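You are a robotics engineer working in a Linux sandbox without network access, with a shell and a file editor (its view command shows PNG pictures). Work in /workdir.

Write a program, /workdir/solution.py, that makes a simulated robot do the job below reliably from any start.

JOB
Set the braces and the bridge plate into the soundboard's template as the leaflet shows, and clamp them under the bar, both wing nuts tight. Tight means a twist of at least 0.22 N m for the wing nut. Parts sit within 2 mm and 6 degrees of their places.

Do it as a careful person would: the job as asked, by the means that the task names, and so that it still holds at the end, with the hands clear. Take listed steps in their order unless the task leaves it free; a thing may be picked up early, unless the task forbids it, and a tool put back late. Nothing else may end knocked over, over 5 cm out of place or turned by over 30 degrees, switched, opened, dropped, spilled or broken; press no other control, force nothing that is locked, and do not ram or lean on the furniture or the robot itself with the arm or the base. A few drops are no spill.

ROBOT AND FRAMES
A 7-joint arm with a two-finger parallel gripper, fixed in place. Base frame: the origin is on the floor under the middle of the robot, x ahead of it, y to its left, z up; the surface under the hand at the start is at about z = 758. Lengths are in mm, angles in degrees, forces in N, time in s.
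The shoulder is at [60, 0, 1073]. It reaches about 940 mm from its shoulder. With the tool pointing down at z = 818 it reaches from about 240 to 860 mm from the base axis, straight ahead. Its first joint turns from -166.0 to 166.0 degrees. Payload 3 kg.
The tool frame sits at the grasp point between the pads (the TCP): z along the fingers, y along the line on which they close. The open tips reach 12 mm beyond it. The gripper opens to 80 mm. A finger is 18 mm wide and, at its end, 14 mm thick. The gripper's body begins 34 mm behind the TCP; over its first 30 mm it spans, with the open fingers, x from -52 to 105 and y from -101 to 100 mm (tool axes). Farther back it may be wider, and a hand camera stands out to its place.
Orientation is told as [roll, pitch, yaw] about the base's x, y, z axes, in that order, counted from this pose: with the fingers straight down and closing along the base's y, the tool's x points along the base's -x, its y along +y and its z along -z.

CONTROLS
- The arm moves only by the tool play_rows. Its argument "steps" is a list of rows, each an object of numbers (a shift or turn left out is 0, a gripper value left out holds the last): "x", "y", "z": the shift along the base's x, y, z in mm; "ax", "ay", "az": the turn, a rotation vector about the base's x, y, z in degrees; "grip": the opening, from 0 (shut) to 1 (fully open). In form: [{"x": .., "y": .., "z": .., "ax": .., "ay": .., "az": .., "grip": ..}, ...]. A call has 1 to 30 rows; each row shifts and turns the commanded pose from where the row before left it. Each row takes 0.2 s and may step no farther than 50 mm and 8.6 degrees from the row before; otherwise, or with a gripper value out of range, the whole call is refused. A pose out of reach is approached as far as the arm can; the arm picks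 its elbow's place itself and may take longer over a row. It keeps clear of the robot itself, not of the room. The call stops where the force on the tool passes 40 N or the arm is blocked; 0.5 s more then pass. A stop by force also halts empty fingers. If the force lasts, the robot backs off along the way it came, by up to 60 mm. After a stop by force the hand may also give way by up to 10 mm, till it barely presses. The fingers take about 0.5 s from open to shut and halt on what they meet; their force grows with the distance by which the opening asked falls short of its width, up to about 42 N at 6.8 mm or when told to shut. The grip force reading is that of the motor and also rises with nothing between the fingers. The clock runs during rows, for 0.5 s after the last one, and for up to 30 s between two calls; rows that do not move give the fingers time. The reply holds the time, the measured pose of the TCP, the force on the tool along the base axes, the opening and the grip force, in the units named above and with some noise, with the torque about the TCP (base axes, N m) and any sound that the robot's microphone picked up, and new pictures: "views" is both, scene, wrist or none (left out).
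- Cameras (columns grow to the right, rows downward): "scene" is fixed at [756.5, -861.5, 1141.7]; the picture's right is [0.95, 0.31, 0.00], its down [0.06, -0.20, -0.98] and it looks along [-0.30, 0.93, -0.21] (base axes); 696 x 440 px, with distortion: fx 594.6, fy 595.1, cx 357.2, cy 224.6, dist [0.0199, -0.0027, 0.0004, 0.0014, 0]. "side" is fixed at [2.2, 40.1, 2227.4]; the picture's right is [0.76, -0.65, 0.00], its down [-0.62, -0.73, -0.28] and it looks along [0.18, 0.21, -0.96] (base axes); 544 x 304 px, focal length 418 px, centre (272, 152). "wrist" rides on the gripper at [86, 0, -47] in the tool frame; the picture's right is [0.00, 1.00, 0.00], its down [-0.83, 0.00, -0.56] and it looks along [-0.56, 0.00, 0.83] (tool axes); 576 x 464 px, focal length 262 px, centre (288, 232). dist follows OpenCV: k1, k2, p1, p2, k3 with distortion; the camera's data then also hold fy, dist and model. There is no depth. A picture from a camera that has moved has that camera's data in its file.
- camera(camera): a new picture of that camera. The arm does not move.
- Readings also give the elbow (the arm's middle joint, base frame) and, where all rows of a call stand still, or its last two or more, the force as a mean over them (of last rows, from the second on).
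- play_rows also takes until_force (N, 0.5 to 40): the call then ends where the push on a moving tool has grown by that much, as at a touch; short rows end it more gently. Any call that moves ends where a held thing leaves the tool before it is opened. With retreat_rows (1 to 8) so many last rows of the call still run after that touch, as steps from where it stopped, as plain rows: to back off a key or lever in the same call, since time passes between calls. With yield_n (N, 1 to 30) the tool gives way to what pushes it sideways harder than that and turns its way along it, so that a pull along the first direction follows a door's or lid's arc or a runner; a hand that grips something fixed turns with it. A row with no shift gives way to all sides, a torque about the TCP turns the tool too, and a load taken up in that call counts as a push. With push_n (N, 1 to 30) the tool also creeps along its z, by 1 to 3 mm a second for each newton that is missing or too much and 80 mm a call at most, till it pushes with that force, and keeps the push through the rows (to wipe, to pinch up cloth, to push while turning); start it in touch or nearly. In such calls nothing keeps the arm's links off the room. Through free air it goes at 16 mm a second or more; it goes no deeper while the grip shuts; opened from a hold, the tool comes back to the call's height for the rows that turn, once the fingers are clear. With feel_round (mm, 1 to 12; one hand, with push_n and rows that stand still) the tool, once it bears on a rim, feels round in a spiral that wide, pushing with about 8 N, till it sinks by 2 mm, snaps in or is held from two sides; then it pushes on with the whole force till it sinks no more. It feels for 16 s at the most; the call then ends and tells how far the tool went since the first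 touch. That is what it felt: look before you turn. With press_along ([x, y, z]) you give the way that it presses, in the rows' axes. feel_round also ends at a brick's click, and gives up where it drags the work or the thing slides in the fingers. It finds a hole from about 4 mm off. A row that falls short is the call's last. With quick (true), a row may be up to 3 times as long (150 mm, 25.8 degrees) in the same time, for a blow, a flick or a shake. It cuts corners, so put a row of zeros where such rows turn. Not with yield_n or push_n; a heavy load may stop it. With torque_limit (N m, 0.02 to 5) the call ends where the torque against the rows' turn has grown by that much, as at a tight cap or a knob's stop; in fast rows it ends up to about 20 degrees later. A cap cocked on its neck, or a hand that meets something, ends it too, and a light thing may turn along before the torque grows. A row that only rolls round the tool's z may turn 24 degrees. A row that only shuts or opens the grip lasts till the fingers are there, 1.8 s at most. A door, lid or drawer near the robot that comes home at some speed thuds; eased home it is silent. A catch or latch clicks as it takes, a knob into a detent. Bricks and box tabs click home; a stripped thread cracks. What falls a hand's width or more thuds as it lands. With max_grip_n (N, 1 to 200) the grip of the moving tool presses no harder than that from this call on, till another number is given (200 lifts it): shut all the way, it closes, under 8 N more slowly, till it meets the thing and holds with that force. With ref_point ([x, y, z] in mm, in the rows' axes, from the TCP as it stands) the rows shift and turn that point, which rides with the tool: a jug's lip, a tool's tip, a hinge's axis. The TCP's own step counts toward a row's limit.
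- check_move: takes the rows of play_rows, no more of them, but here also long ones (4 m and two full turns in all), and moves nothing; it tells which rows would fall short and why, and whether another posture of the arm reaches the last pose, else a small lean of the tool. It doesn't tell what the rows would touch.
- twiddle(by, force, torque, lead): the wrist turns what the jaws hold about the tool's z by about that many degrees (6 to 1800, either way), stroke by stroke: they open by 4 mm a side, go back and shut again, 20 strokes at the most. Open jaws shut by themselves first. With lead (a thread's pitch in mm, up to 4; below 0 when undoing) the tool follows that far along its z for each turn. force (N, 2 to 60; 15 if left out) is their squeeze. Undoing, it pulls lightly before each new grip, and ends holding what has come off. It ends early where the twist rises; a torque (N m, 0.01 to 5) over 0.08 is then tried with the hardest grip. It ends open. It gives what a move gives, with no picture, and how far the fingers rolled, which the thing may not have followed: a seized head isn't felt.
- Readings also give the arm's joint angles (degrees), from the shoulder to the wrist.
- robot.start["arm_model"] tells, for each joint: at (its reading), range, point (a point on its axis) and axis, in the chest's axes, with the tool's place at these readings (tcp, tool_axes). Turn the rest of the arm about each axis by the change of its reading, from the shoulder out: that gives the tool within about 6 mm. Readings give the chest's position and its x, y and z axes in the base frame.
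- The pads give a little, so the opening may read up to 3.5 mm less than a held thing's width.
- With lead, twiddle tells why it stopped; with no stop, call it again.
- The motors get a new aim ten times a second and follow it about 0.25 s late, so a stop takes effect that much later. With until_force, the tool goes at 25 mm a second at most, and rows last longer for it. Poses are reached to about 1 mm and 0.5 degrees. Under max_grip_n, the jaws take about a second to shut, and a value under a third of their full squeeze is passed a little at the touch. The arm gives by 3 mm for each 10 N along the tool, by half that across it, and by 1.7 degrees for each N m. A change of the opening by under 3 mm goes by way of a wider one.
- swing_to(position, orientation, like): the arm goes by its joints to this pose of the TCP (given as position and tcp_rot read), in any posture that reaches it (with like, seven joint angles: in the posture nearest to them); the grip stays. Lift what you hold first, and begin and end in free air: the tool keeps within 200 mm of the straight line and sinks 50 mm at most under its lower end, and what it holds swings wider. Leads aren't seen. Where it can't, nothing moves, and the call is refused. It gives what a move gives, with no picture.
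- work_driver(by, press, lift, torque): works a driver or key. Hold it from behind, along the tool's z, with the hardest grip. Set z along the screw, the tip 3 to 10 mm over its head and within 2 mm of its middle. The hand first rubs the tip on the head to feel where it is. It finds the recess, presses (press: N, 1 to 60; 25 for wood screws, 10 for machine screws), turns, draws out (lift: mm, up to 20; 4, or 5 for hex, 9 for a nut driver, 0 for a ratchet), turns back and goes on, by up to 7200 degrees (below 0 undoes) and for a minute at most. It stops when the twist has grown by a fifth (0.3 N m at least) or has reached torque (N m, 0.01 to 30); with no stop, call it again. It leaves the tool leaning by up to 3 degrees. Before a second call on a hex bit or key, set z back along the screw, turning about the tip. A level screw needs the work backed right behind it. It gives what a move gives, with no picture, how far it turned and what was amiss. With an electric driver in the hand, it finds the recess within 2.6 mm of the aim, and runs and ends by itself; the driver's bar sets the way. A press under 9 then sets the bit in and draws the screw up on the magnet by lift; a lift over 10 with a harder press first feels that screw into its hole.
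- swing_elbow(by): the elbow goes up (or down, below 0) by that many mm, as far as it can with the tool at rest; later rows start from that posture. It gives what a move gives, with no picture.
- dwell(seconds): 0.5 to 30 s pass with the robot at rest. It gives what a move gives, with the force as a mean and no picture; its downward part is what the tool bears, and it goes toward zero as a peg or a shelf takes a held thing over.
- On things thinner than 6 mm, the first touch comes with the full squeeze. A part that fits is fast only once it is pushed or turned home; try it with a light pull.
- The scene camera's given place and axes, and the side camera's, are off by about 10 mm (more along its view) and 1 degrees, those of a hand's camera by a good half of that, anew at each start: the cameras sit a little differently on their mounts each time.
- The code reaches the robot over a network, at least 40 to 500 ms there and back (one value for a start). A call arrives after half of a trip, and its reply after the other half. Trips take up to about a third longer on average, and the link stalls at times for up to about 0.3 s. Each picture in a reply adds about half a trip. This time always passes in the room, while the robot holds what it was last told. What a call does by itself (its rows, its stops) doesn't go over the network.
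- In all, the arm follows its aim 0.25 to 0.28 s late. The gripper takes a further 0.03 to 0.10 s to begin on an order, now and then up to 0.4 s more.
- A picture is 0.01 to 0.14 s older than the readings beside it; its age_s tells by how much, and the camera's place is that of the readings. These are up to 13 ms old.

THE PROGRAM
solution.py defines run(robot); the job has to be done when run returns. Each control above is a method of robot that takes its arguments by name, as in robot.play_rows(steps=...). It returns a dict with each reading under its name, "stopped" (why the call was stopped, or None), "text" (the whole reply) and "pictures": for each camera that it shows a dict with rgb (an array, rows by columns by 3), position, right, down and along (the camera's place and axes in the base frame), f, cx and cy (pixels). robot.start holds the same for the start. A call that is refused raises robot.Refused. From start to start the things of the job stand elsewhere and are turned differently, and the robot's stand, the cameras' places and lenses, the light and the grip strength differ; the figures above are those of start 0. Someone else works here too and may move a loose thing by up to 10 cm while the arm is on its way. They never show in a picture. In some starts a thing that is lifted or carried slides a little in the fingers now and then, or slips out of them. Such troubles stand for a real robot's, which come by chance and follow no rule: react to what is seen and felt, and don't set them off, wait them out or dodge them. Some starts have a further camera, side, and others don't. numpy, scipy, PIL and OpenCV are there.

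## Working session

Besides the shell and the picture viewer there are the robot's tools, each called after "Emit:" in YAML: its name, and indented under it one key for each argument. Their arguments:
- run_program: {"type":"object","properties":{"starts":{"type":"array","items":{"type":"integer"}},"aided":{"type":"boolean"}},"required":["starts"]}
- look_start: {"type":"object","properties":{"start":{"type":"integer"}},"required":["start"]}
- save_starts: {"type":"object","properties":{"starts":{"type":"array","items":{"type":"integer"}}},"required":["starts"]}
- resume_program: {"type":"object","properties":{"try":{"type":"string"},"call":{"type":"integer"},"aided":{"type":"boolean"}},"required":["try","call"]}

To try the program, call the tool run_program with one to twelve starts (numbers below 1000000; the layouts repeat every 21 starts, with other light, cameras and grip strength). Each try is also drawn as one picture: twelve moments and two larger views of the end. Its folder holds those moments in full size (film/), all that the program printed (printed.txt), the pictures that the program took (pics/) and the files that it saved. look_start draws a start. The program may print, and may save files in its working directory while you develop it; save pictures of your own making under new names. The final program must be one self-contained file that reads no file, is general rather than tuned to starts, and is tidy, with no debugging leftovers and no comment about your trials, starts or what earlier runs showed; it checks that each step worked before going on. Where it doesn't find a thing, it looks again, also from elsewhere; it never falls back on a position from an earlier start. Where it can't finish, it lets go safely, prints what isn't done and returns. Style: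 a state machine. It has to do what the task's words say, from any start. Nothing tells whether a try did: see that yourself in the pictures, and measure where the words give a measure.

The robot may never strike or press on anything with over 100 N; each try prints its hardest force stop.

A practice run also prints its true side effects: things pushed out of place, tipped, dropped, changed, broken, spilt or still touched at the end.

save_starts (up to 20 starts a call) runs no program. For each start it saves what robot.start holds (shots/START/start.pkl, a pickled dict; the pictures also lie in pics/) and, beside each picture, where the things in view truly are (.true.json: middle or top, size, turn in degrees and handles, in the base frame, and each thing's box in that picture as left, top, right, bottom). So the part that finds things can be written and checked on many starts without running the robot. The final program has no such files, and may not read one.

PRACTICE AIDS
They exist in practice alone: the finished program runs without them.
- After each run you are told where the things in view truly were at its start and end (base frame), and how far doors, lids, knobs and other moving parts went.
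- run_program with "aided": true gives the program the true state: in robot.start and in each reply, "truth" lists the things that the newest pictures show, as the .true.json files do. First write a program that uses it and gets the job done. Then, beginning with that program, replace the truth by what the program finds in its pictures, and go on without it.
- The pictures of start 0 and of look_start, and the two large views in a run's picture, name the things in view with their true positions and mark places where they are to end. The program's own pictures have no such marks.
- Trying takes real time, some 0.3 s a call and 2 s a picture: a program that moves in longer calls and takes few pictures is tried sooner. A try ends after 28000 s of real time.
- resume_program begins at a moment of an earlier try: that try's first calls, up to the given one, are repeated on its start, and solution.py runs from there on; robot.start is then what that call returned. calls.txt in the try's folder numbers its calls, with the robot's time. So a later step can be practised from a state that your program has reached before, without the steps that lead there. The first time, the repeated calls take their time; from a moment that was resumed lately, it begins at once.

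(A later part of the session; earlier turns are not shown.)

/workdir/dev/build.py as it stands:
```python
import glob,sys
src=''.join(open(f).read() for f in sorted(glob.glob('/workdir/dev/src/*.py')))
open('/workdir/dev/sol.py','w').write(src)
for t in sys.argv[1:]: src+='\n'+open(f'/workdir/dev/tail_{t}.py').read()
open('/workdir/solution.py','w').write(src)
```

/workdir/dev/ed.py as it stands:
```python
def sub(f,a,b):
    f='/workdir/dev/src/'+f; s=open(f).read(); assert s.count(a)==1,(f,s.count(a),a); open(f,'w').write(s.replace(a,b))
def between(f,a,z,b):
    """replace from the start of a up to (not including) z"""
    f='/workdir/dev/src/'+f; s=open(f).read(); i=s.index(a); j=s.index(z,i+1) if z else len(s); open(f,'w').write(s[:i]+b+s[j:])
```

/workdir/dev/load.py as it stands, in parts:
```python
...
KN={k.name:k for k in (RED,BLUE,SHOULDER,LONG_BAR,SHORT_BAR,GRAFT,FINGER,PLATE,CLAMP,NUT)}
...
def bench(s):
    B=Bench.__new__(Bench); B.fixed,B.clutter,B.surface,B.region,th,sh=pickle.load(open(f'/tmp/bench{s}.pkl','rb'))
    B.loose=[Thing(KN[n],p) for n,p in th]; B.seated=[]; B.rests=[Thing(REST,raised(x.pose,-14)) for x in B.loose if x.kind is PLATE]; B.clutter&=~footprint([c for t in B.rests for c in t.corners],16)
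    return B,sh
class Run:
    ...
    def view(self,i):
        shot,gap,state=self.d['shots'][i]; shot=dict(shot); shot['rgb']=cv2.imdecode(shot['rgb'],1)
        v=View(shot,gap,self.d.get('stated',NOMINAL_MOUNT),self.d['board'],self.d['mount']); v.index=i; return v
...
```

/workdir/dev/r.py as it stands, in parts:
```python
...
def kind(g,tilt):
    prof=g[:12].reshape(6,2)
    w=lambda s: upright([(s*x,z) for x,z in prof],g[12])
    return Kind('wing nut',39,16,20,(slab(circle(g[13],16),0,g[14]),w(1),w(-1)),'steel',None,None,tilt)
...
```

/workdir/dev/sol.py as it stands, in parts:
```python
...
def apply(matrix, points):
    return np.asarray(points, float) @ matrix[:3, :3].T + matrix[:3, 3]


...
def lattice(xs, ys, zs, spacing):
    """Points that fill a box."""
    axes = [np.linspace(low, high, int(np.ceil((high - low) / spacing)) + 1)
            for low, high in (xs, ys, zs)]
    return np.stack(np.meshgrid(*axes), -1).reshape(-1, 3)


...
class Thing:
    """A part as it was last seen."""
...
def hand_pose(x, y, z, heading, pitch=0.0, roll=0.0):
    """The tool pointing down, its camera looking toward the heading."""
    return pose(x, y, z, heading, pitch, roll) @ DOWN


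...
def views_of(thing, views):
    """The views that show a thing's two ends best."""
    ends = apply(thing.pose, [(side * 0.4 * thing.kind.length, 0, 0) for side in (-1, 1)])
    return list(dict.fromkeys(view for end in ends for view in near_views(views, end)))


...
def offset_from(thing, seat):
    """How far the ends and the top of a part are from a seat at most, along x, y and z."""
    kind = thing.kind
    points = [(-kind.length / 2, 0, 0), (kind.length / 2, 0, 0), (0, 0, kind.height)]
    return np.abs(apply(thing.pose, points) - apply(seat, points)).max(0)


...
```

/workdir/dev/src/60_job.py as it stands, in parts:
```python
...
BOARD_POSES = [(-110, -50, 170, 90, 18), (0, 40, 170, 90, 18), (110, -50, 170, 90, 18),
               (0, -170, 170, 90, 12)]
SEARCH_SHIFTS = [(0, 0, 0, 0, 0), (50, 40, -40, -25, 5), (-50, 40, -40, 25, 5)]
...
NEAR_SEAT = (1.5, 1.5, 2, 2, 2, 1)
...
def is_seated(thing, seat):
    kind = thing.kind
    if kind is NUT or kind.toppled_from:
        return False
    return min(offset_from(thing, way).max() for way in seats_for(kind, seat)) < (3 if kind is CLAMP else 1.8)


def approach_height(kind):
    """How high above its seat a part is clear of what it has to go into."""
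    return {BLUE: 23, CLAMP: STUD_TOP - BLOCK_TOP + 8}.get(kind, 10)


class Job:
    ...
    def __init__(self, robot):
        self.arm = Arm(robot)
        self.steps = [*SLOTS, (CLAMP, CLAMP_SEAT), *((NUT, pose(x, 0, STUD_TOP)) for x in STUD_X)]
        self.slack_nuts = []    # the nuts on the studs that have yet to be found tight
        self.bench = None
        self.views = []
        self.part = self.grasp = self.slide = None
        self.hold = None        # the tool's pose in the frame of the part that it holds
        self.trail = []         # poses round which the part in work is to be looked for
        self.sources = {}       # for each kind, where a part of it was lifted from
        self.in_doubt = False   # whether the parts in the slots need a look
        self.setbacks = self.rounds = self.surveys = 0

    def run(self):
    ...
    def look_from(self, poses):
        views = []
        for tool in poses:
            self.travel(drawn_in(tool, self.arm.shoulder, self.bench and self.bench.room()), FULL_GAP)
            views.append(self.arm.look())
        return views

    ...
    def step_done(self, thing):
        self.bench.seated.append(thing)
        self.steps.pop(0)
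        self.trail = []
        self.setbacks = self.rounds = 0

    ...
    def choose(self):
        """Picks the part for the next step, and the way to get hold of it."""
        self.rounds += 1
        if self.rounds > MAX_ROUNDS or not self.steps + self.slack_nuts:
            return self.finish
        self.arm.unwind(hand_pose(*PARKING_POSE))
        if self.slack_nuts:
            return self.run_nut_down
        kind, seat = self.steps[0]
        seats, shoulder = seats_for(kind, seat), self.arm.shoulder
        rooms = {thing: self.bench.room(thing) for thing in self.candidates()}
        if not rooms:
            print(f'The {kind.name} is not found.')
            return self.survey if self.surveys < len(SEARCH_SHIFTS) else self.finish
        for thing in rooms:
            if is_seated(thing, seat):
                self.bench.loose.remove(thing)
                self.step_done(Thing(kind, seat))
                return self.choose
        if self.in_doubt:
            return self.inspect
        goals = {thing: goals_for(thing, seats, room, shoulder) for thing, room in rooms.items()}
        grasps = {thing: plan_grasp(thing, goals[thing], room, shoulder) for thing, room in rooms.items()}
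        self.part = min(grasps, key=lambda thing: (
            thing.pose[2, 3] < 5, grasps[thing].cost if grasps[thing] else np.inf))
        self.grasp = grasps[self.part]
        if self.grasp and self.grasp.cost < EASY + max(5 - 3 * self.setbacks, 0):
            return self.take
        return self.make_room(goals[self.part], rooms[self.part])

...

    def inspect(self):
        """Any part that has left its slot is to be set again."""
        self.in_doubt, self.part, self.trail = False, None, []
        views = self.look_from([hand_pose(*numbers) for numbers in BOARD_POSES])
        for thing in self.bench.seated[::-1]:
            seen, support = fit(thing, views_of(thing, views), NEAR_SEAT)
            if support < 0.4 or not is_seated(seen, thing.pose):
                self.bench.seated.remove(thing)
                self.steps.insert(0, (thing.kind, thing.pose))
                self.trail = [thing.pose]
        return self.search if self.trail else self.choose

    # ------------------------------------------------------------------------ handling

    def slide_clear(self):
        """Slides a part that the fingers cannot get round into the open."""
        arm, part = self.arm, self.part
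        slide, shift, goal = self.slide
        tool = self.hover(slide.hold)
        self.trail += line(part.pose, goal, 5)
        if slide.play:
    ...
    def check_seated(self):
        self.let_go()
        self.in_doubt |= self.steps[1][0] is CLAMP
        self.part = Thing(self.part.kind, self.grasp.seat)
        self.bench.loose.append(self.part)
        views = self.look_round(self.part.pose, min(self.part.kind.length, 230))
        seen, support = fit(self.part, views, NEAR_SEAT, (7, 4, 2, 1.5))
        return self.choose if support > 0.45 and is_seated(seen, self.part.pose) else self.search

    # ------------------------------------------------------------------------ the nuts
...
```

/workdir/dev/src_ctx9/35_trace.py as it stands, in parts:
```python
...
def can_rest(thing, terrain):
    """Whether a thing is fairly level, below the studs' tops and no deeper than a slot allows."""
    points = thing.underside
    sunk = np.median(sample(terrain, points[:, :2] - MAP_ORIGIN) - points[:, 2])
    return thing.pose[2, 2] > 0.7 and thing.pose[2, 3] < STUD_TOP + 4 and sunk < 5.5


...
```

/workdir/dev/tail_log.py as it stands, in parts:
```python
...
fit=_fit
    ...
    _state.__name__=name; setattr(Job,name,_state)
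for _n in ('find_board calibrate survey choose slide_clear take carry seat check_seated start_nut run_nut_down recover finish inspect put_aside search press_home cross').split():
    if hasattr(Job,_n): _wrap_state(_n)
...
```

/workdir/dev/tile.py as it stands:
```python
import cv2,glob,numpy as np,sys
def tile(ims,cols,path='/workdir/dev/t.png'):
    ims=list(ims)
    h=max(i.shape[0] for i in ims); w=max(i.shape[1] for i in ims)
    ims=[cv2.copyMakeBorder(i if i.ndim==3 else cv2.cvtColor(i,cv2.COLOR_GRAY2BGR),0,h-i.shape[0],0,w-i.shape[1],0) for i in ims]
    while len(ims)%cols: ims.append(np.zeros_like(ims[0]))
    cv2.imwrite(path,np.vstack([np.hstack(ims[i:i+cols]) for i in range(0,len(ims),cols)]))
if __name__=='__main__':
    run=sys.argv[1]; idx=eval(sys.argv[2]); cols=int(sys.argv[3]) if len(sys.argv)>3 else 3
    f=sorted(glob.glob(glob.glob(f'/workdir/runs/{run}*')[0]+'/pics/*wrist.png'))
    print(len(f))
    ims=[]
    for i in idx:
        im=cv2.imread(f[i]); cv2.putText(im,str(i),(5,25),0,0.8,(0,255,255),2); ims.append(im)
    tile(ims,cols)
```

```bash
cd /workdir && cp -r dev/src dev/src_ctx10 && python3 - <<'E'
import sys; sys.path.insert(0,'dev')
from ed import *
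print(open('dev/ed.py').read())
J='60_job.py'
sub(J,"""        self.in_doubt = False   # whether the parts in the slots need a look
""","""        self.in_doubt = False   # whether the parts in the slots need a look
        self.suspects = []      # those of them that did not look seated
""")
between(J,"    def inspect(self):","    # ------------------------------------------------------------------------ handling",'''    def inspect(self):
        """Looks over the parts in the slots."""
        views = self.look_from([hand_pose(*numbers) for numbers in BOARD_POSES])
        self.suspects = [thing for thing in self.bench.seated if not shows_seated(thing, views_of(thing, views))]
        self.in_doubt = False
        return self.choose

    def reopen(self):
        """Goes back to the step of a part that may have left its slot."""
        self.part = self.suspects.pop()
        self.bench.seated.remove(self.part)
        self.steps.insert(0, (self.part.kind, self.part.pose))
        self.trail = [self.part.pose]
        return self.search

''')
sub(J,"""def approach_height(kind):""","""def shows_seated(thing, views):
    \"\"\"Whether some views show a part in the seat that it is meant to have.\"\"\"
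    seen, support = fit(thing, views, NEAR_SEAT, (7, 4, 2, 1.5))
    return support > 0.45 and is_seated(seen, thing.pose)


def approach_height(kind):""")
sub(J,"""        seen, support = fit(self.part, views, NEAR_SEAT, (7, 4, 2, 1.5))
        return self.choose if support > 0.45 and is_seated(seen, self.part.pose) else self.search
""","""        return self.choose if shows_seated(self.part, views) else self.search
""")
sub(J,"""        if not rooms:
            print(f'The {kind.name} is not found.')
            return self.survey if self.surveys < len(SEARCH_SHIFTS) else self.finish
        for thing in rooms:
            if is_seated(thing, seat):
                self.bench.loose.remove(thing)
                self.step_done(Thing(kind, seat))
                return self.choose
        if self.in_doubt:
            return self.inspect
""","""        for thing in rooms:
            if is_seated(thing, seat):
                self.bench.loose.remove(thing)
                self.step_done(Thing(kind, seat))
                return self.choose
        if self.suspects:
            return self.reopen
        if not rooms:
            print(f'The {kind.name} is not found.')
            return self.survey if self.surveys < len(SEARCH_SHIFTS) else self.finish
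        if self.in_doubt:
            return self.inspect
""")
sub('35_trace.py',"""    points = thing.underside
    sunk =""","""    points = apply(thing.pose, lattice(np.array([-0.5, 0.5]) * thing.kind.length, (0, 0), (0, 0), 2))
    sunk =""")
E
sed -i 's/press_home cross/press_home cross reopen/' dev/tail_log.py; grep -n "def inspect" -A22 dev/src/60_job.py
```

```text
def sub(f,a,b):
    f='/workdir/dev/src/'+f; s=open(f).read(); assert s.count(a)==1,(f,s.count(a),a); open(f,'w').write(s.replace(a,b))
def between(f,a,z,b):
    """replace from the start of a up to (not including) z"""
    f='/workdir/dev/src/'+f; s=open(f).read(); i=s.index(a); j=s.index(z,i+1) if z else len(s); open(f,'w').write(s[:i]+b+s[j:])

299:    def inspect(self):
300-        """Looks over the parts in the slots."""
301-        views = self.look_from([hand_pose(*numbers) for numbers in BOARD_POSES])
302-        self.suspects = [thing for thing in self.bench.seated if not shows_seated(thing, views_of(thing, views))]
303-        self.in_doubt = False
304-        return self.choose
305-
306-    def reopen(self):
307-        """Goes back to the step of a part that may have left its slot."""
308-        self.part = self.suspects.pop()
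309-        self.bench.seated.remove(self.part)
310-        self.steps.insert(0, (self.part.kind, self.part.pose))
311-        self.trail = [self.part.pose]
312-        return self.search
313-
314-    # ------------------------------------------------------------------------ handling
315-
316-    def slide_clear(self):
317-        """Slides a part that the fingers cannot get round into the open."""
318-        arm, part = self.arm, self.part
319-        slide, shift, goal = self.slide
320-        tool = self.hover(slide.hold)
321-        self.trail += line(part.pose, goal, 5)
```

```bash
cd /workdir && python3 dev/build.py log && cat dev/load.py && cat dev/health.py && grep -l "^inspect" runs/04*/log.txt runs/03*/log.txt | wc -l
```

```text
import sys,glob,pickle,json,numpy as np,cv2
sys.path.insert(0,'/workdir/dev')
from tile import tile
import sol
from sol import *
def load(s):
    d=pickle.load(open(glob.glob(f'/workdir/runs/00[89]_start{s}/survey.pkl')[0],'rb'))
    views=[View(sh,g,NOMINAL_MOUNT,d['board'],d['mount']) for sh,g,j in d['shots']]
    return d,views
def truth(s,board):
    out={}
    for f in glob.glob(f'/workdir/shots/{s}/pics/*.true.json'):
        for t in json.load(open(f))['things']:
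            out[(t['name'],tuple(t['centre']))]=t
    res=[]
    for t in out.values():
        p=inv(board)@pose(*t['centre'],t['yaw'])
        res.append((t['name'],p[:3,3],bearing(p[:3,0]),t['size']))
    return res
def bgr(v): return v.rgb[...,::-1].copy()
KN={k.name:k for k in (RED,BLUE,SHOULDER,LONG_BAR,SHORT_BAR,GRAFT,FINGER,PLATE,CLAMP,NUT)}
KN.update({k.name+'~'*i:p for k in list(KN.values()) for i,p in enumerate(postures(k))})
def crop(v,thing,Z=5,reach=1.5,area=None,size=500,extra=()):
    px=np.clip(v.project(np.concatenate(thing.corners)),0,[576,464]); c=(px.min(0)+px.max(0))/2
    Z=min(Z,size/(np.ptp(px,axis=0).max()+16))
    M=np.array([[Z,0,size/2-Z*c[0]],[0,Z,size/2-Z*c[1]]])
    im=cv2.warpAffine(bgr(v),M,(size,size),flags=cv2.INTER_CUBIC)
    pts,_,_,n,f,st=match_outline(thing,v,reach)
    P=lambda p:tuple(np.round((M@[*p,1])*16).astype(int).tolist())
    for p,q,s_,nn in zip(v.project(apply(thing.pose,pts)),f,st,n):
        ok=s_>4 and abs((p-q)@nn)<0.9
        cv2.circle(im,P(p),24,(255,255,0) if ok else (255,0,255),-1,cv2.LINE_AA,4)
        if s_>4: cv2.line(im,P(p),P(q),(0,0,255),1,cv2.LINE_AA,4)
    return im
def tthing(s,d,name,i=0):
    n,p,y,size=[t for t in truth(s,d['board']) if t[0]==name][i]
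    k=KN[n]; return Thing(k,pose(*p[:2],14 if k is PLATE else 0,y+(90 if k is PLATE else 0)))
def bench(s):
    B=Bench.__new__(Bench); B.fixed,B.clutter,B.surface,B.region,th,sh=pickle.load(open(f'/tmp/bench{s}.pkl','rb'))
    B.loose=[Thing(KN[n],p) for n,p in th]; B.seated=[]; B.rests=[Thing(REST,raised(x.pose,-14)) for x in B.loose if x.kind is PLATE]; B.clutter&=~footprint([c for t in B.rests for c in t.corners],16)
    return B,sh
class Run:
    def __init__(self,name):
        self.dir=sorted(glob.glob(f'/workdir/runs/{name}*'),key=len)[0]; self.d=pickle.load(open(self.dir+'/log.pkl','rb')); self.fits=[f for f in self.d['fits'] if f[0]!='bench']; self.benches=[f for f in self.d['fits'] if f[0]=='bench']
    def view(self,i):
        shot,gap,state=self.d['shots'][i]; shot=dict(shot); shot['rgb']=cv2.imdecode(shot['rgb'],1)
        v=View(shot,gap,self.d.get('stated',NOMINAL_MOUNT),self.d['board'],self.d['mount']); v.index=i; return v
    def fit_at(self,pic): return [f for f in self.fits if pic in f[5]][-1]
def wire(v,things,col=(0,255,255)):
    im=bgr(v)
    for t in things:
        for so,c in zip(t.kind.solids,t.corners):
            px=v.project(c)
            for a,b,_,_ in so.edges: cv2.line(im,tuple((np.clip(px[a],-9e3,9e3)*8).astype(int).tolist()),tuple((np.clip(px[b],-9e3,9e3)*8).astype(int).tolist()),col,1,cv2.LINE_AA,3)
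    return im
import sys,glob,re,ast,numpy as np
num=lambda s:[float(x) for x in re.findall(r'-?\d+\.?\d*(?:e-?\d+)?',s)]
for d in sorted(sum((glob.glob(f'/workdir/runs/{p}*') for p in sys.argv[1:]),[])):
    L=open(d+'/log.txt').read().split('\n'); J=open(d+'/joints.txt').read().split('\n')[:-1]
    js=np.array([num(l[l.index('['):l.index(']')]) for l in J])
    states=[l.split()[0] for l in L if l and l[0]!=' ']
    odd={s:states.count(s) for s in('slide_clear','put_aside','search','survey','press_home','inspect','recover','find_board') if states.count(s)>(s in('survey','inspect','find_board'))}
    cs=[(num(l[l.index('['):l.index(']')]),float(l[l.index(']')+1:].split()[0]),l.split()[2]) for l in L if 'fit check_seated' in l or 'fit inspect' in l]
    hv=[(float(l[l.index(']')+1:].split()[0]),l.split()[2]) for l in L if '/hover' in l]
    feels=[];cur=None
    for l in L:
        if l.startswith('seat '): cur=[l.split()[1],0]; feels.append(cur)
        if 'feel_round' in l and cur and 'seat' in l: cur[1]+=1
    print(d.split('/')[-1],odd,'short',sum('row' in l for l in J),'|j3|',abs(js[:,2]).max(),'j7',js[:,6].min(),js[:,6].max(),'j6',js[:,5].min())
    print('   seated: min support',min((c[1],c[2]) for c in cs) if cs else None,'max off',max((max(map(abs,c[0][:3])),c[2]) for c in cs) if cs else None,'hover',min(hv),'feels',[f for f in feels if f[1]>1])
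    for l in L:
        if 'TROUBLE' in l or 'SOUND' in l or 'passed' in l or ' trace' in l: print('  ',re.sub(' +',' ',l)[:170])
17
```

```bash
cd /workdir/dev && cat > y.py <<'E'
from load import *
import os
for d in sorted(glob.glob('/workdir/runs/04[0-7]*'))+sorted(glob.glob('/workdir/runs/03[5-9]*')):
    if not os.path.exists(d+'/log.pkl'): continue
    R=Run(os.path.basename(d))
    fits=[f for f in R.fits if f[0]=='inspect']
    if not fits: continue
    last=max(max(f[5]) for f in fits); idx=[i for i,s in enumerate(R.d['shots']) if s[2]=='inspect'][-4:]
    views=[R.view(i) for i in idx]
    fits=[f for f in fits if set(f[5])<=set(idx)]
    res={}
    for f in fits:
        th=Thing(KN[f[1]],f[2])
        for name,vs,re_ in (('own3',views_of(th,views),(3,2,1.5)),('own7',views_of(th,views),(7,4,2,1.5)),('all3',views,(3,2,1.5)),('all7',views,(7,4,2,1.5))):
            seen,s=fit(th,vs,NEAR_SEAT,re_)
            res.setdefault(name,[]).append((round(offset_from(seen,th.pose).max(),1),round(s,2)))
    print(os.path.basename(d),len(fits),{k:(float(max(x[0] for x in v)),min(x[1] for x in v)) for k,v in res.items()},flush=True)
E
python3 y.py
```

```text
040_start31 11 {'own3': (1.2, 0.86), 'own7': (1.2, 0.86), 'all3': (1.2, 0.84), 'all7': (1.2, 0.84)}
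040_start34 11 {'own3': (1.1, 0.78), 'own7': (1.1, 0.78), 'all3': (1.1, 0.84), 'all7': (1.1, 0.84)}
040_start38 11 {'own3': (1.1, 0.64), 'own7': (1.1, 0.64), 'all3': (1.1, 0.64), 'all7': (1.1, 0.64)}
040_start41 11 {'own3': (1.1, 0.85), 'own7': (1.1, 0.85), 'all3': (1.1, 0.85), 'all7': (1.1, 0.85)}
040_start47 11 {'own3': (1.0, 0.81), 'own7': (1.0, 0.81), 'all3': (1.0, 0.81), 'all7': (1.0, 0.81)}
045_start33 11 {'own3': (1.0, 0.84), 'own7': (1.0, 0.84), 'all3': (1.2, 0.86), 'all7': (1.2, 0.86)}
045_start41 11 {'own3': (1.0, 0.84), 'own7': (1.0, 0.84), 'all3': (1.0, 0.84), 'all7': (1.0, 0.84)}
046_start47 2 {'own3': (1.6, 0.31), 'own7': (6.0, 0.26), 'all3': (1.6, 0.31), 'all7': (6.0, 0.26)}
047_start34 11 {'own3': (1.3, 0.71), 'own7': (1.3, 0.71), 'all3': (1.3, 0.71), 'all7': (1.3, 0.71)}
```

```bash
cd /workdir && python3 - <<'E'
import sys; sys.path.insert(0,'dev')
from ed import *
sub('60_job.py',"if not shows_seated(thing, views_of(thing, views))]","if not shows_seated(thing, views)]")
E
python3 dev/build.py log && python3 -c "import solution" ; rm -f log.txt joints.txt
```

```text
(no output)
```

Emit:
run_program:
  starts: [38,211,212,213,214,217]

```text
start 38: the program ran to its end; ended at 939 s after 525 calls; force stops 0; side effects: none; picture: runs/049_start38/film.png
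truly, at the start (base frame, mm): red-marked cross brace middle [152.0, 618.0, 748.0], turned 45.0 degrees; blue-marked cross brace middle [131.0, 688.0, 748.0], turned -133.0 degrees; wide shoulder brace middle [76.0, 693.0, 748.0], turned 46.0 degrees; long tone bar middle [70.0, 797.0, 748.0], turned -124.0 degrees; short tone bar middle [476.0, 212.0, 748.0], turned 42.0 degrees; finger brace middle [561.0, 152.0, 746.0], turned 130.0 degrees; finger brace middle [699.0, 366.0, 746.0], turned 33.0 degrees; finger brace middle [636.0, 373.0, 746.0], turned 152.0 degrees; finger brace middle [659.0, 180.0, 746.0], turned -92.0 degrees; flat neck graft middle [732.0, 128.0, 744.0], turned 47.0 degrees; bridge plate middle [677.0, 270.0, 756.0], turned 54.0 degrees; clamp bar middle [260.0, 363.0, 749.0], turned -42.0 degrees; wing nut middle [579.0, 214.0, 750.0], turned 2.0 degrees; wing nut middle [490.0, 150.0, 750.0], turned 131.0 degrees; bridge plate rest middle [677.0, 270.0, 747.0], turned -36.0 degrees
truly, at the end (base frame, mm): red-marked cross brace middle [375.0, 479.0, 768.0], turned 0.0 degrees; blue-marked cross brace middle [405.0, 509.0, 768.0], turned -90.0 degrees; wide shoulder brace middle [482.0, 402.0, 768.0], turned -135.0 degrees; long tone bar middle [327.0, 565.0, 768.0], turned 60.0 degrees; short tone bar middle [290.0, 574.0, 768.0], turned 63.0 degrees; finger brace middle [436.0, 538.0, 767.0], turned -180.0 degrees; finger brace middle [346.0, 447.0, 767.0], turned 90.0 degrees; finger brace middle [436.0, 578.0, 767.0], turned -180.0 degrees; finger brace middle [305.0, 448.0, 767.0], turned -90.0 degrees; flat neck graft middle [500.0, 383.0, 765.0], turned 45.0 degrees; bridge plate middle [358.0, 525.0, 763.0], turned -45.0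 degrees; clamp bar middle [393.0, 492.0, 785.0], turned -45.0 degrees; wing nut middle [535.0, 349.0, 804.0], turned 107.0 degrees; wing nut middle [250.0, 634.0, 804.0], turned 166.0 degrees; leaflet middle [559.0, 765.0, 873.0], turned -53.0 degrees
seat: the part has left the hand

start 211: the program ran to its end; ended at 996 s after 540 calls; force stops 0; side effects: none; picture: runs/049_start211/film.png
truly, at the start (base frame, mm): red-marked cross brace middle [273.0, 600.0, 748.0], turned 52.0 degrees; blue-marked cross brace middle [130.0, 540.0, 748.0], turned -133.0 degrees; wide shoulder brace middle [121.0, 602.0, 748.0], turned -129.0 degrees; long tone bar middle [163.0, 776.0, 748.0], turned 137.0 degrees; short tone bar middle [552.0, 115.0, 748.0], turned 53.0 degrees; finger brace middle [519.0, 136.0, 746.0], turned 66.0 degrees; finger brace middle [606.0, -13.0, 746.0], turned 64.0 degrees; finger brace middle [670.0, 135.0, 746.0], turned 0.0 degrees; finger brace middle [659.0, 17.0, 746.0], turned 94.0 degrees; flat neck graft middle [584.0, 62.0, 744.0], turned -106.0 degrees; bridge plate middle [795.0, 252.0, 756.0], turned 8.0 degrees; clamp bar middle [262.0, 284.0, 749.0], turned 140.0 degrees; wing nut middle [771.0, 76.0, 750.0], turned 143.0 degrees; wing nut middle [645.0, -42.0, 750.0], turned -83.0 degrees; tone knob middle [732.0, -131.0, 749.0], turned -45.0 degrees
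truly, at the end (base frame, mm): red-marked cross brace middle [410.0, 373.0, 768.0], turned 0.0 degrees; blue-marked cross brace middle [441.0, 403.0, 768.0], turned -90.0 degrees; wide shoulder brace middle [516.0, 296.0, 768.0], turned 45.0 degrees; long tone bar middle [362.0, 459.0, 768.0], turned 60.0 degrees; short tone bar middle [326.0, 468.0, 768.0], turned 63.0 degrees; finger brace middle [381.0, 341.0, 767.0], turned 90.0 degrees; finger brace middle [472.0, 433.0, 767.0], turned -180.0 degrees; finger brace middle [471.0, 472.0, 767.0], turned 0.0 degrees; finger brace middle [341.0, 342.0, 767.0], turned 90.0 degrees; flat neck graft middle [536.0, 277.0, 765.0], turned -135.0 degrees; bridge plate middle [394.0, 420.0, 763.0], turned -45.0 degrees; clamp bar middle [427.0, 385.0, 785.0], turned 135.0 degrees; wing nut middle [285.0, 528.0, 804.0], turned -50.0 degrees; wing nut middle [571.0, 243.0, 804.0], turned -91.0 degrees; leaflet middle [578.0, 650.0, 873.0], turned -41.0 degrees
carry: the part has left the hand

start 212: the program ran to its end; ended at 1236 s after 570 calls; force stops 0; side effects: none; picture: runs/049_start212/film.png
truly, at the start (base frame, mm): red-marked cross brace middle [640.0, 418.0, 748.0], turned 179.0 degrees; blue-marked cross brace middle [678.0, 443.0, 748.0], turned 0.0 degrees; wide shoulder brace middle [552.0, 533.0, 748.0], turned -179.0 degrees; long tone bar middle [516.0, 632.0, 748.0], turned 38.0 degrees; short tone bar middle [499.0, -169.0, 748.0], turned -79.0 degrees; finger brace middle [591.0, -112.0, 746.0], turned 98.0 degrees; finger brace middle [558.0, -298.0, 746.0], turned -74.0 degrees; finger brace middle [437.0, -214.0, 746.0], turned 167.0 degrees; finger brace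 middle [821.0, -32.0, 746.0], turned 143.0 degrees; flat neck graft middle [486.0, -334.0, 744.0], turned -48.0 degrees; bridge plate middle [808.0, -135.0, 756.0], turned -8.0 degrees; clamp bar middle [434.0, 166.0, 749.0], turned -85.0 degrees; wing nut middle [561.0, -241.0, 750.0], turned 110.0 degrees; wing nut middle [617.0, -330.0, 750.0], turned 140.0 degrees
truly, at the end (base frame, mm): red-marked cross brace middle [604.0, 174.0, 768.0], turned -45.0 degrees; blue-marked cross brace middle [646.0, 174.0, 768.0], turned -135.0 degrees; wide shoulder brace middle [625.0, 44.0, 768.0], turned 0.0 degrees; long tone bar middle [631.0, 268.0, 768.0], turned 15.0 degrees; short tone bar middle [611.0, 300.0, 768.0], turned 18.0 degrees; finger brace middle [689.0, 172.0, 767.0], turned 135.0 degrees; finger brace middle [717.0, 201.0, 767.0], turned -45.0 degrees; finger brace middle [533.0, 201.0, 767.0], turned -135.0 degrees; finger brace middle [561.0, 173.0, 767.0], turned 45.0 degrees; flat neck graft middle [625.0, 17.0, 765.0], turned 0.0 degrees; bridge plate middle [624.0, 219.0, 763.0], turned -90.0 degrees; clamp bar middle [625.0, 171.0, 785.0], turned -90.0 degrees; wing nut middle [625.0, 372.0, 804.0], turned -60.0 degrees; wing nut middle [625.0, -32.0, 804.0], turned -88.0 degrees; leaflet middle [924.0, 248.0, 873.0], turned -86.0 degrees

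start 213: the program ran to its end; ended at 1157 s after 565 calls; force stops 0; side effects: none; picture: runs/049_start213/film.png
truly, at the start (base frame, mm): red-marked cross brace middle [192.0, 593.0, 748.0], turned 43.0 degrees; blue-marked cross brace middle [185.0, 660.0, 748.0], turned 51.0 degrees; wide shoulder brace middle [166.0, 721.0, 748.0], turned 33.0 degrees; long tone bar middle [138.0, 816.0, 748.0], turned 45.0 degrees; short tone bar middle [556.0, 190.0, 748.0], turned 47.0 degrees; finger brace middle [468.0, 105.0, 746.0], turned 104.0 degrees; finger brace middle [576.0, 32.0, 746.0], turned -154.0 degrees; finger brace middle [607.0, 121.0, 746.0], turned -155.0 degrees; finger brace middle [751.0, 102.0, 746.0], turned 154.0 degrees; flat neck graft middle [531.0, 217.0, 744.0], turned -127.0 degrees; bridge plate middle [691.0, 193.0, 756.0], turned 41.0 degrees; clamp bar middle [286.0, 314.0, 749.0], turned -43.0 degrees; wing nut middle [732.0, 410.0, 750.0], turned 38.0 degrees; wing nut middle [819.0, 241.0, 750.0], turned -17.0 degrees
truly, at the end (base frame, mm): red-marked cross brace middle [410.0, 443.0, 768.0], turned 0.0 degrees; blue-marked cross brace middle [441.0, 473.0, 768.0], turned -90.0 degrees; wide shoulder brace middle [517.0, 367.0, 768.0], turned 45.0 degrees; long tone bar middle [363.0, 530.0, 768.0], turned 60.0 degrees; short tone bar middle [326.0, 538.0, 768.0], turned 63.0 degrees; finger brace middle [471.0, 543.0, 767.0], turned -180.0 degrees; finger brace middle [381.0, 412.0, 767.0], turned -89.0 degrees; finger brace middle [471.0, 503.0, 767.0], turned 180.0 degrees; finger brace middle [340.0, 412.0, 767.0], turned -90.0 degrees; flat neck graft middle [536.0, 347.0, 765.0],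 turned -135.0 degrees; bridge plate middle [394.0, 489.0, 763.0], turned -45.0 degrees; clamp bar middle [428.0, 456.0, 785.0], turned -45.0 degrees; wing nut middle [285.0, 599.0, 804.0], turned 140.0 degrees; wing nut middle [571.0, 313.0, 804.0], turned 132.0 degrees
carry: the part has left the hand

start 214: the program ran to its end; ended at 1238 s after 642 calls; force stops 0; side effects: none; picture: runs/049_start214/film.png
truly, at the start (base frame, mm): red-marked cross brace middle [187.0, 668.0, 748.0], turned 44.0 degrees; blue-marked cross brace middle [162.0, 698.0, 748.0], turned 41.0 degrees; wide shoulder brace middle [115.0, 797.0, 748.0], turned 72.0 degrees; long tone bar middle [15.0, 644.0, 748.0], turned -129.0 degrees; short tone bar middle [701.0, 92.0, 748.0], turned -48.0 degrees; finger brace middle [727.0, 352.0, 746.0], turned 174.0 degrees; finger brace middle [681.0, 531.0, 746.0], turned -144.0 degrees; finger brace middle [504.0, 146.0, 746.0], turned -13.0 degrees; finger brace middle [493.0, 198.0, 746.0], turned 41.0 degrees; flat neck graft middle [594.0, 100.0, 744.0], turned -37.0 degrees; bridge plate middle [629.0, 272.0, 756.0], turned 59.0 degrees; clamp bar middle [245.0, 369.0, 749.0], turned -43.0 degrees; wing nut middle [756.0, 418.0, 750.0], turned -138.0 degrees; wing nut middle [409.0, 169.0, 750.0], turned 18.0 degrees; bridge plate rest middle [629.0, 272.0, 747.0], turned -31.0 degrees
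truly, at the end (base frame, mm): red-marked cross brace middle [375.0, 479.0, 768.0], turned 0.0 degrees; blue-marked cross brace middle [405.0, 508.0, 768.0], turned -90.0 degrees; wide shoulder brace middle [482.0, 403.0, 768.0], turned 45.0 degrees; long tone bar middle [327.0, 565.0, 768.0], turned 60.0 degrees; short tone bar middle [291.0, 573.0, 768.0], turned 63.0 degrees; finger brace middle [305.0, 448.0, 767.0], turned -89.0 degrees; finger brace middle [345.0, 447.0, 767.0], turned -90.0 degrees; finger brace middle [436.0, 579.0, 767.0], turned 0.0 degrees; finger brace middle [436.0, 538.0, 767.0], turned -180.0 degrees; flat neck graft middle [500.0, 383.0, 765.0], turned 45.0 degrees; bridge plate middle [358.0, 525.0, 763.0], turned -45.0 degrees; clamp bar middle [393.0, 492.0, 785.0], turned -45.0 degrees; wing nut middle [535.0, 349.0, 804.0], turned -43.0 degrees; wing nut middle [250.0, 634.0, 804.0], turned -15.0 degrees; leaflet middle [520.0, 768.0, 873.0], turned -32.0 degrees
take: the finger brace is not between the fingers
take: something is in the way of the fingers
carry: the part has left the hand
take: the wing nut is not where it was

start 217: the program ran to its end; ended at 1697 s after 750 calls; force stops 0; side effects: none; picture: runs/049_start217/film.png
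truly, at the start (base frame, mm): red-marked cross brace middle [293.0, 635.0, 748.0], turned -121.0 degrees; blue-marked cross brace middle [276.0, 766.0, 748.0], turned 64.0 degrees; wide shoulder brace middle [89.0, 657.0, 748.0], turned -51.0 degrees; long tone bar middle [189.0, 836.0, 748.0], turned 23.0 degrees; short tone bar middle [435.0, 207.0, 748.0], turned 138.0 degrees; finger brace middle [780.0, 38.0, 746.0], turned 125.0 degrees; finger brace middle [648.0, 17.0, 746.0], turned -135.0 degrees; finger brace middle [715.0, 206.0, 746.0], turned 7.0 degrees; finger brace middle [621.0, 92.0, 746.0], turned 74.0 degrees; flat neck graft middle [739.0, 135.0, 744.0], turned 42.0 degrees; bridge plate middle [775.0, 283.0, 756.0], turned 52.0 degrees; clamp bar middle [382.0, 325.0, 749.0], turned -45.0 degrees; wing nut middle [823.0, 309.0, 750.0], turned -35.0 degrees; wing nut middle [672.0, 275.0, 750.0], turned 68.0 degrees; tone knob middle [803.0, -60.0, 749.0], turned -45.0 degrees
truly, at the end (base frame, mm): red-marked cross brace middle [481.0, 444.0, 768.0], turned 0.0 degrees; blue-marked cross brace middle [511.0, 474.0, 768.0], turned -90.0 degrees; wide shoulder brace middle [587.0, 367.0, 768.0], turned -135.0 degrees; long tone bar middle [434.0, 529.0, 768.0], turned -120.0 degrees; short tone bar middle [397.0, 538.0, 768.0], turned 63.0 degrees; finger brace middle [542.0, 503.0, 767.0], turned -180.0 degrees; finger brace middle [543.0, 543.0, 767.0], turned 180.0 degrees; finger brace middle [452.0, 413.0, 767.0], turned 91.0 degrees; finger brace middle [412.0, 412.0, 767.0], turned 90.0 degrees; flat neck graft middle [606.0, 348.0, 765.0], turned 45.0 degrees; bridge plate middle [465.0, 491.0, 763.0], turned -45.0 degrees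; clamp bar middle [498.0, 456.0, 785.0], turned -45.0 degrees; wing nut middle [641.0, 313.0, 804.0], turned -76.0 degrees; wing nut middle [356.0, 599.0, 804.0], turned 130.0 degrees; leaflet middle [721.0, 652.0, 873.0], turned -53.0 degrees
press_home: the blue-marked cross brace does not go into its place
recover: the arm was stopped (row 22 (row 22: the arm is stretched; short by 9.0 mm and 0.0 degrees))
recover: the arm was stopped (row 5 (row 5: the arm is stretched; short by 12.0 mm and 0.0 degrees))
recover: the arm was stopped (row 5 (row 5: the arm is stretched; short by 7.0 mm and 0.0 degrees))
recover: the arm was stopped (row 5 (row 5: the arm is stretched; short by 11.0 mm and 0.0 degrees))
recover: the arm was stopped (row 5 (row 5: the arm is stretched; short by 20.0 mm and 0.0 degrees))
```

```bash
cd /workdir; ls runs/049_start217; python3 dev/health.py 049 | grep -v "to \[.* 170 "; grep -n -E -B12 -A3 "TROUBLE" runs/049_start217/log.txt | cut -c1-210 | head -120
```

```text
calls.txt
film
film.png
joints.txt
log.pkl
log.txt
pics
printed.txt
solution.py
049_start211 {'slide_clear': 1, 'search': 2, 'recover': 1} short 0 |j3| 42.2 j7 -134.5 60.4 j6 0.7
   seated: min support (0.62, 'clamp') max off (0.95, 'clamp') hover (0.58, 'wide') feels [['short', 2]]
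    TROUBLE the part has left the hand
    trace finger brace from [406.19 -88.64 55.5 ] to [320.78 -57.57 56.8 ] -42 -> [400.1 -86.09 -0.01] [ 1.23 -0.18 -41.66] 0.91 pics [37, 38, 39]
    trace finger brace from [ 241.06 -111.89 0. ] to [ 251.97 -122.18 -0. ] -69 -> [ 250.6 -120.96 -0.45] [ 0.14 -0.12 111.1 ] 0.93 pics [44, 45, 46]
049_start212 {'slide_clear': 2, 'search': 2} short 0 |j3| 35.6 j7 -130.7 69.4 j6 6.6
   seated: min support (0.56, 'finger') max off (1.74, 'clamp') hover (0.35, 'red-marked') feels []
    trace red-marked c from [-246.91 15.18 0. ] to [-253.64 1.78 0. ] -91 -> [-253.45 3.65 -0.56] [ -0.16 -0.02 -90.96] 0.91 pics [17, 18, 19]
    trace finger brace from [202.55 196.71 0. ] to [214.6 187.77 0. ] 53 -> [214.83 187.52 -0.23] [ 0.13 0.46 52.92] 0.91 pics [42, 43, 44]
049_start213 {'slide_clear': 2, 'search': 3, 'inspect': 2, 'recover': 1} short 0 |j3| 50.0 j7 -147.4 54.4 j6 -7.9
   seated: min support (0.65, 'clamp') max off (1.15, 'clamp') hover (0.18, 'clamp') feels [['clamp', 3]]
    TROUBLE the part has left the hand
    trace bridge plate from [156.84 36.76 90.5 ] to [50.24 26.35 89.3 ] -69 -> [120.01 36.03 24.36] [ 0.8 -0.25 -54.62] 0.92 pics [14, 15, 16]
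    trace long tone ba from [-458.54 48.83 0. ] to [-443.54 48.81 0. ] 90 -> [-443.75 48.62 -0.5 ] [ 0.79 -0.06 89.69] 0.94 pics [31, 32, 33]
    trace flat neck gr from [242.33 -95.31 0. ] to [ 255.24 -102.95 0. ] 98 -> [ 254.21 -101.13 -0.37] [ 0.5 -0.08 97.74] 0.95 pics [53, 54, 55]
049_start214 {'put_aside': 1, 'search': 4, 'survey': 3, 'recover': 4} short 0 |j3| 98.1 j7 -160.6 116.8 j6 -11.5
   seated: min support (0.66, 'clamp') max off (1.13, 'clamp') hover (0.11, 'wing') feels []
    TROUBLE the finger brace is not between the fingers
    TROUBLE something is in the way of the fingers
    trace wing nut from [ 239.83 -215.77 0. ] to [ 239.83 -215.77 0. ] 7 -> [ 250.18 -227.08 -0.72] [ -0.37 -2.07 -95.63] SIDE+ 0.49 pics [66, 67, 68]
    TROUBLE the part has left the hand
    trace wing nut from [ 52.82 -95.23 70.79] to [-50.44 -78.98 73.58] -56 -> [-25.6 -32.89 35.21] [-1.1 4.33 76.16] ON WINGS 0.17 pics [70, 71, 72]
    TROUBLE the wing nut is not where it was
    trace wing nut from [ -35.81 -219.15 0. ] to [ -35.81 -219.15 0. ] 0 -> [ -29.14 -220.86 -0.01] [ -0.13 -1.1 -127.84] ON WINGS 0.63 pics [85, 86, 87]
    trace wing nut from [-192.49 -90.81 33.39] to [-192.49 -90.81 33.39] -151 -> [-202.39 -96.4 18.12] [ -0.31 0.11 118.09] 0.9 pics [89, 90, 91]
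049_start217 {'slide_clear': 1, 'put_aside': 3, 'search': 7, 'press_home': 1, 'inspect': 3, 'recover': 6} short 6 |j3| 32.2 j7 -168.0 62.3 j6 5.5
   seated: min support (0.28, 'red-marked') max off (7.04, 'red-marked') hover (0.38, 'long') feels [['short', 2]]
    trace blue-marked from [-4.72 22.06 26.01] to [-4.72 22.06 26.01] -45 -> [-0.38 20.14 29.48] [ -1.3 -5.17 -43.85] 0.29 pics [24, 25, 26]
    TROUBLE the blue-marked cross brace does not go into its place
    TROUBLE the arm was stopped (row 22 (row 22: the arm is stretched; short by 9.0 mm and 0.0 degrees))
    TROUBLE the arm was stopped (row 5 (row 5: the arm is stretched; short by 12.0 mm and 0.0 degrees))
    TROUBLE the arm was stopped (row 5 (row 5: the arm is stretched; short by 7.0 mm and 0.0 degrees))
    TROUBLE the arm was stopped (row 5 (row 5: the arm is stretched; short by 11.0 mm and 0.0 degrees))
    TROUBLE the arm was stopped (row 5 (row 5: the arm is stretched; short by 20.0 mm and 0.0 degrees))
    trace blue-marked from [-374. 57.62 15.51] to [-374. 57.62 15.51] 109 -> [-373.92 59.17 -0.36] [ -0.2 0.04 108.37] 0.92 pics [28, 29, 30]
    trace red-marked c from [ -3.16 -21.21 20.5 ] to [ -3.16 -21.21 20.5 ] 45 -> [ -6.65 -18.81 23.59] [19.05 -0.01 45.03] LYING 0.91 pics [35, 36, 37]
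    trace red-marked c from [-235.5 -127. 0. ] to [-235.5 -127. 0. ] -90 -> [-238.64 -126.09 -0.68] [ 0.74 0.04 -91.07] LYING 0.89 pics [39, 40, 41]
    trace red-marked c from [-235.5 -127. 0. ] to [-235.5 -127. 0. ] -90 -> [-233.5 -126.2 -0.21] [ 0.72 0.03 -87.27] 0.87 pics [47, 48, 49]
    trace long tone ba from [-486.96 48.23 0. ] to [-435.92 27.74 -0. ] 68 -> [-428.74 24.08 0.32] [ -2.7 0.69 -112.34] LYING 0.82 pics [57, 58, 59]
    trace long tone ba from [-235.5 -127. 0. ] to [-235.5 -127. 0. ] -90 -> [-231.43 -127.77 -0.12] [ 0.08 -0.02 -89.34] 0.91 pics [61, 62, 63]
049_start38 {'search': 1, 'recover': 1} short 0 |j3| 36.0 j7 -132.1 69.1 j6 7.4
   seated: min support (0.64, 'clamp') max off (0.88, 'finger') hover (0.33, 'clamp') feels []
    TROUBLE the part has left the hand
    trace flat neck gr from [239.05 13.67 90.5 ] to [153.9 0.27 27.71] -90 -> [152.77 -0.28 19.87] [ -0.32 0.24 -89.85] 0.96 pics [41, 42, 43]
78-take blue-marked cross brace t 279.5 pic 27
79-   fit take/hover blue-marked  [-0.16 -0.07  0.    0.    0.   -0.01] 0.58 pics [27]
80-   play take/come_down/come_near/correct {'until_force': 5}  [-0.37 -0.27 -0.03  0.05  0.16  0.15] F [-0.28 -0.85  0.3 ] T [-0.01, 0.01, 0.02] gap 20.6
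81-   play take/come_down/lower {'until_force': 5}  [-0.3  -0.48 -0.11  0.05  0.16  0.15] F [-1.06  0.78  0.3 ] T [-0.02, -0.02, 0.01] gap 20.6
82-   play take/grip {'max_grip_n': 200}  [-0.16 -0.34  0.19  0.05  0.16 -0.15] F [-0.53  0.27  0.47] T [0.01, 0.0, 0.0] gap 7.0
83-press_home blue-marked cross brace t 297.8 pic 28
84-   play press_home {'until_force': 5}  [ 0.14 -0.81  5.02 -0.03 -0.2  -0.2 ] F [-0.7  -1.56  0.5 ] T [0.0, 0.03, -0.06] gap 7.0
85-   play press_home/push_in/lower {'until_force': 3} in row 3: TOUCH [ 0.56 -0.52  5.12  0.04 -0.13 -0.2 ] F [-0.28  0.28  1.2 ] T [-0.06, 0.0, 0.04] gap 7.0
86-   play press_home/push_in/press {'push_n': 8, 'press_along': [0, 0, -1], 'feel_round': 3} in row 2: it sank and bears again, or is held from two sides [-0.71 -0.52  3.82  0.61  0.01 -0.4 ] F [-0.06 -0.04  7
87-   play press_home {'until_force': 5}  [-0.5  -0.17  3.82  0.11  0.36 -0.2 ] F [-0.63 -2.9   3.8 ] T [-0.01, 0.02, 0.06] gap 7.0
88-   play press_home/push_in/lower {'until_force': 3} in row 3: TOUCH [-0.5  -0.31  4.02  0.18  0.29 -0.3 ] F [ 0.   -0.28  1.1 ] T [0.0, 0.03, 0.02] gap 7.0
89-   play press_home/push_in/press {'push_n': 8, 'press_along': [0, 0, -1], 'feel_round': 3} in row 2: it sank and bears again, or is held from two sides [ 0.14 -0.52  4.02  0.54  0.36  0.1 ] F [ 0.52 -1.72  7
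90:  TROUBLE the blue-marked cross brace does not go into its place
91-recover blue-marked cross brace t 321.1 pic 28
92-   play recover/clear_hand/travel {} row 22: the arm is stretched [ 1.45 -1.69 24.72  0.03 -0.25 -0.15] F [-0.42 -0.71 -0.4 ] T [0.01, -0.01, -0.06] gap 7.0
93:  TROUBLE the arm was stopped (row 22 (row 22: the arm is stretched; short by 9.0 mm and 0.0 degrees))
94-recover blue-marked cross brace t 334.1 pic 28
95-   play recover/clear_hand/travel {} ow 5: the arm is stretched [ 1.45 -1.12 25.42  0.13 -0.22  0.25] F [-0.14 -1.56  0.  ] T [0.01, 0.01, 0.02] gap 7.0
96:  TROUBLE the arm was stopped (row 5 (row 5: the arm is stretched; short by 12.0 mm and 0.0 degrees))
97-recover blue-marked cross brace t 336.1 pic 28
98-   play recover/clear_hand/travel {} ow 5: the arm is stretched [ 0.61 -1.83 20.02  0.    0.16 -0.25] F [-0.56 -0.28  0.7 ] T [0.02, 0.01, 0.02] gap 7.0
99:  TROUBLE the arm was stopped (row 5 (row 5: the arm is stretched; short by 7.0 mm and 0.0 degrees))
100-recover blue-marked cross brace t 338.1 pic 28
101-   play recover/clear_hand/travel {} ow 5: the arm is stretched [ 1.6  -1.97 19.22 -0.09  0.13  0.25] F [-0.35  0.35  0.6 ] T [-0.01, -0.02, 0.03] gap 7.0
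102:  TROUBLE the arm was stopped (row 5 (row 5: the arm is stretched; short by 11.0 mm and 0.0 degrees))
103-recover blue-marked cross brace t 340.3 pic 28
104-   play recover/clear_hand/travel {} ow 5: the arm is stretched [ 1.46 -2.26 20.22 -0.16  0.   -0.15] F [-0.35  0.07 -0.9 ] T [-0.01, -0.05, 0.0] gap 7.0
105:  TROUBLE the arm was stopped (row 5 (row 5: the arm is stretched; short by 20.0 mm and 0.0 degrees))
106-recover blue-marked cross brace t 342.4 pic 28
107-   play recover/clear_hand/lower {'until_force': 3} ow 1: the arm is stretched [ 3.15 -3.1  20.04  0.03  0.07 -0.15] F [ 0.21  0.35 -1.1 ] T [-0.01, -0.05, -0.02] gap 7.0
108-search blue-marked cross brace t 350.5 pic 28
```

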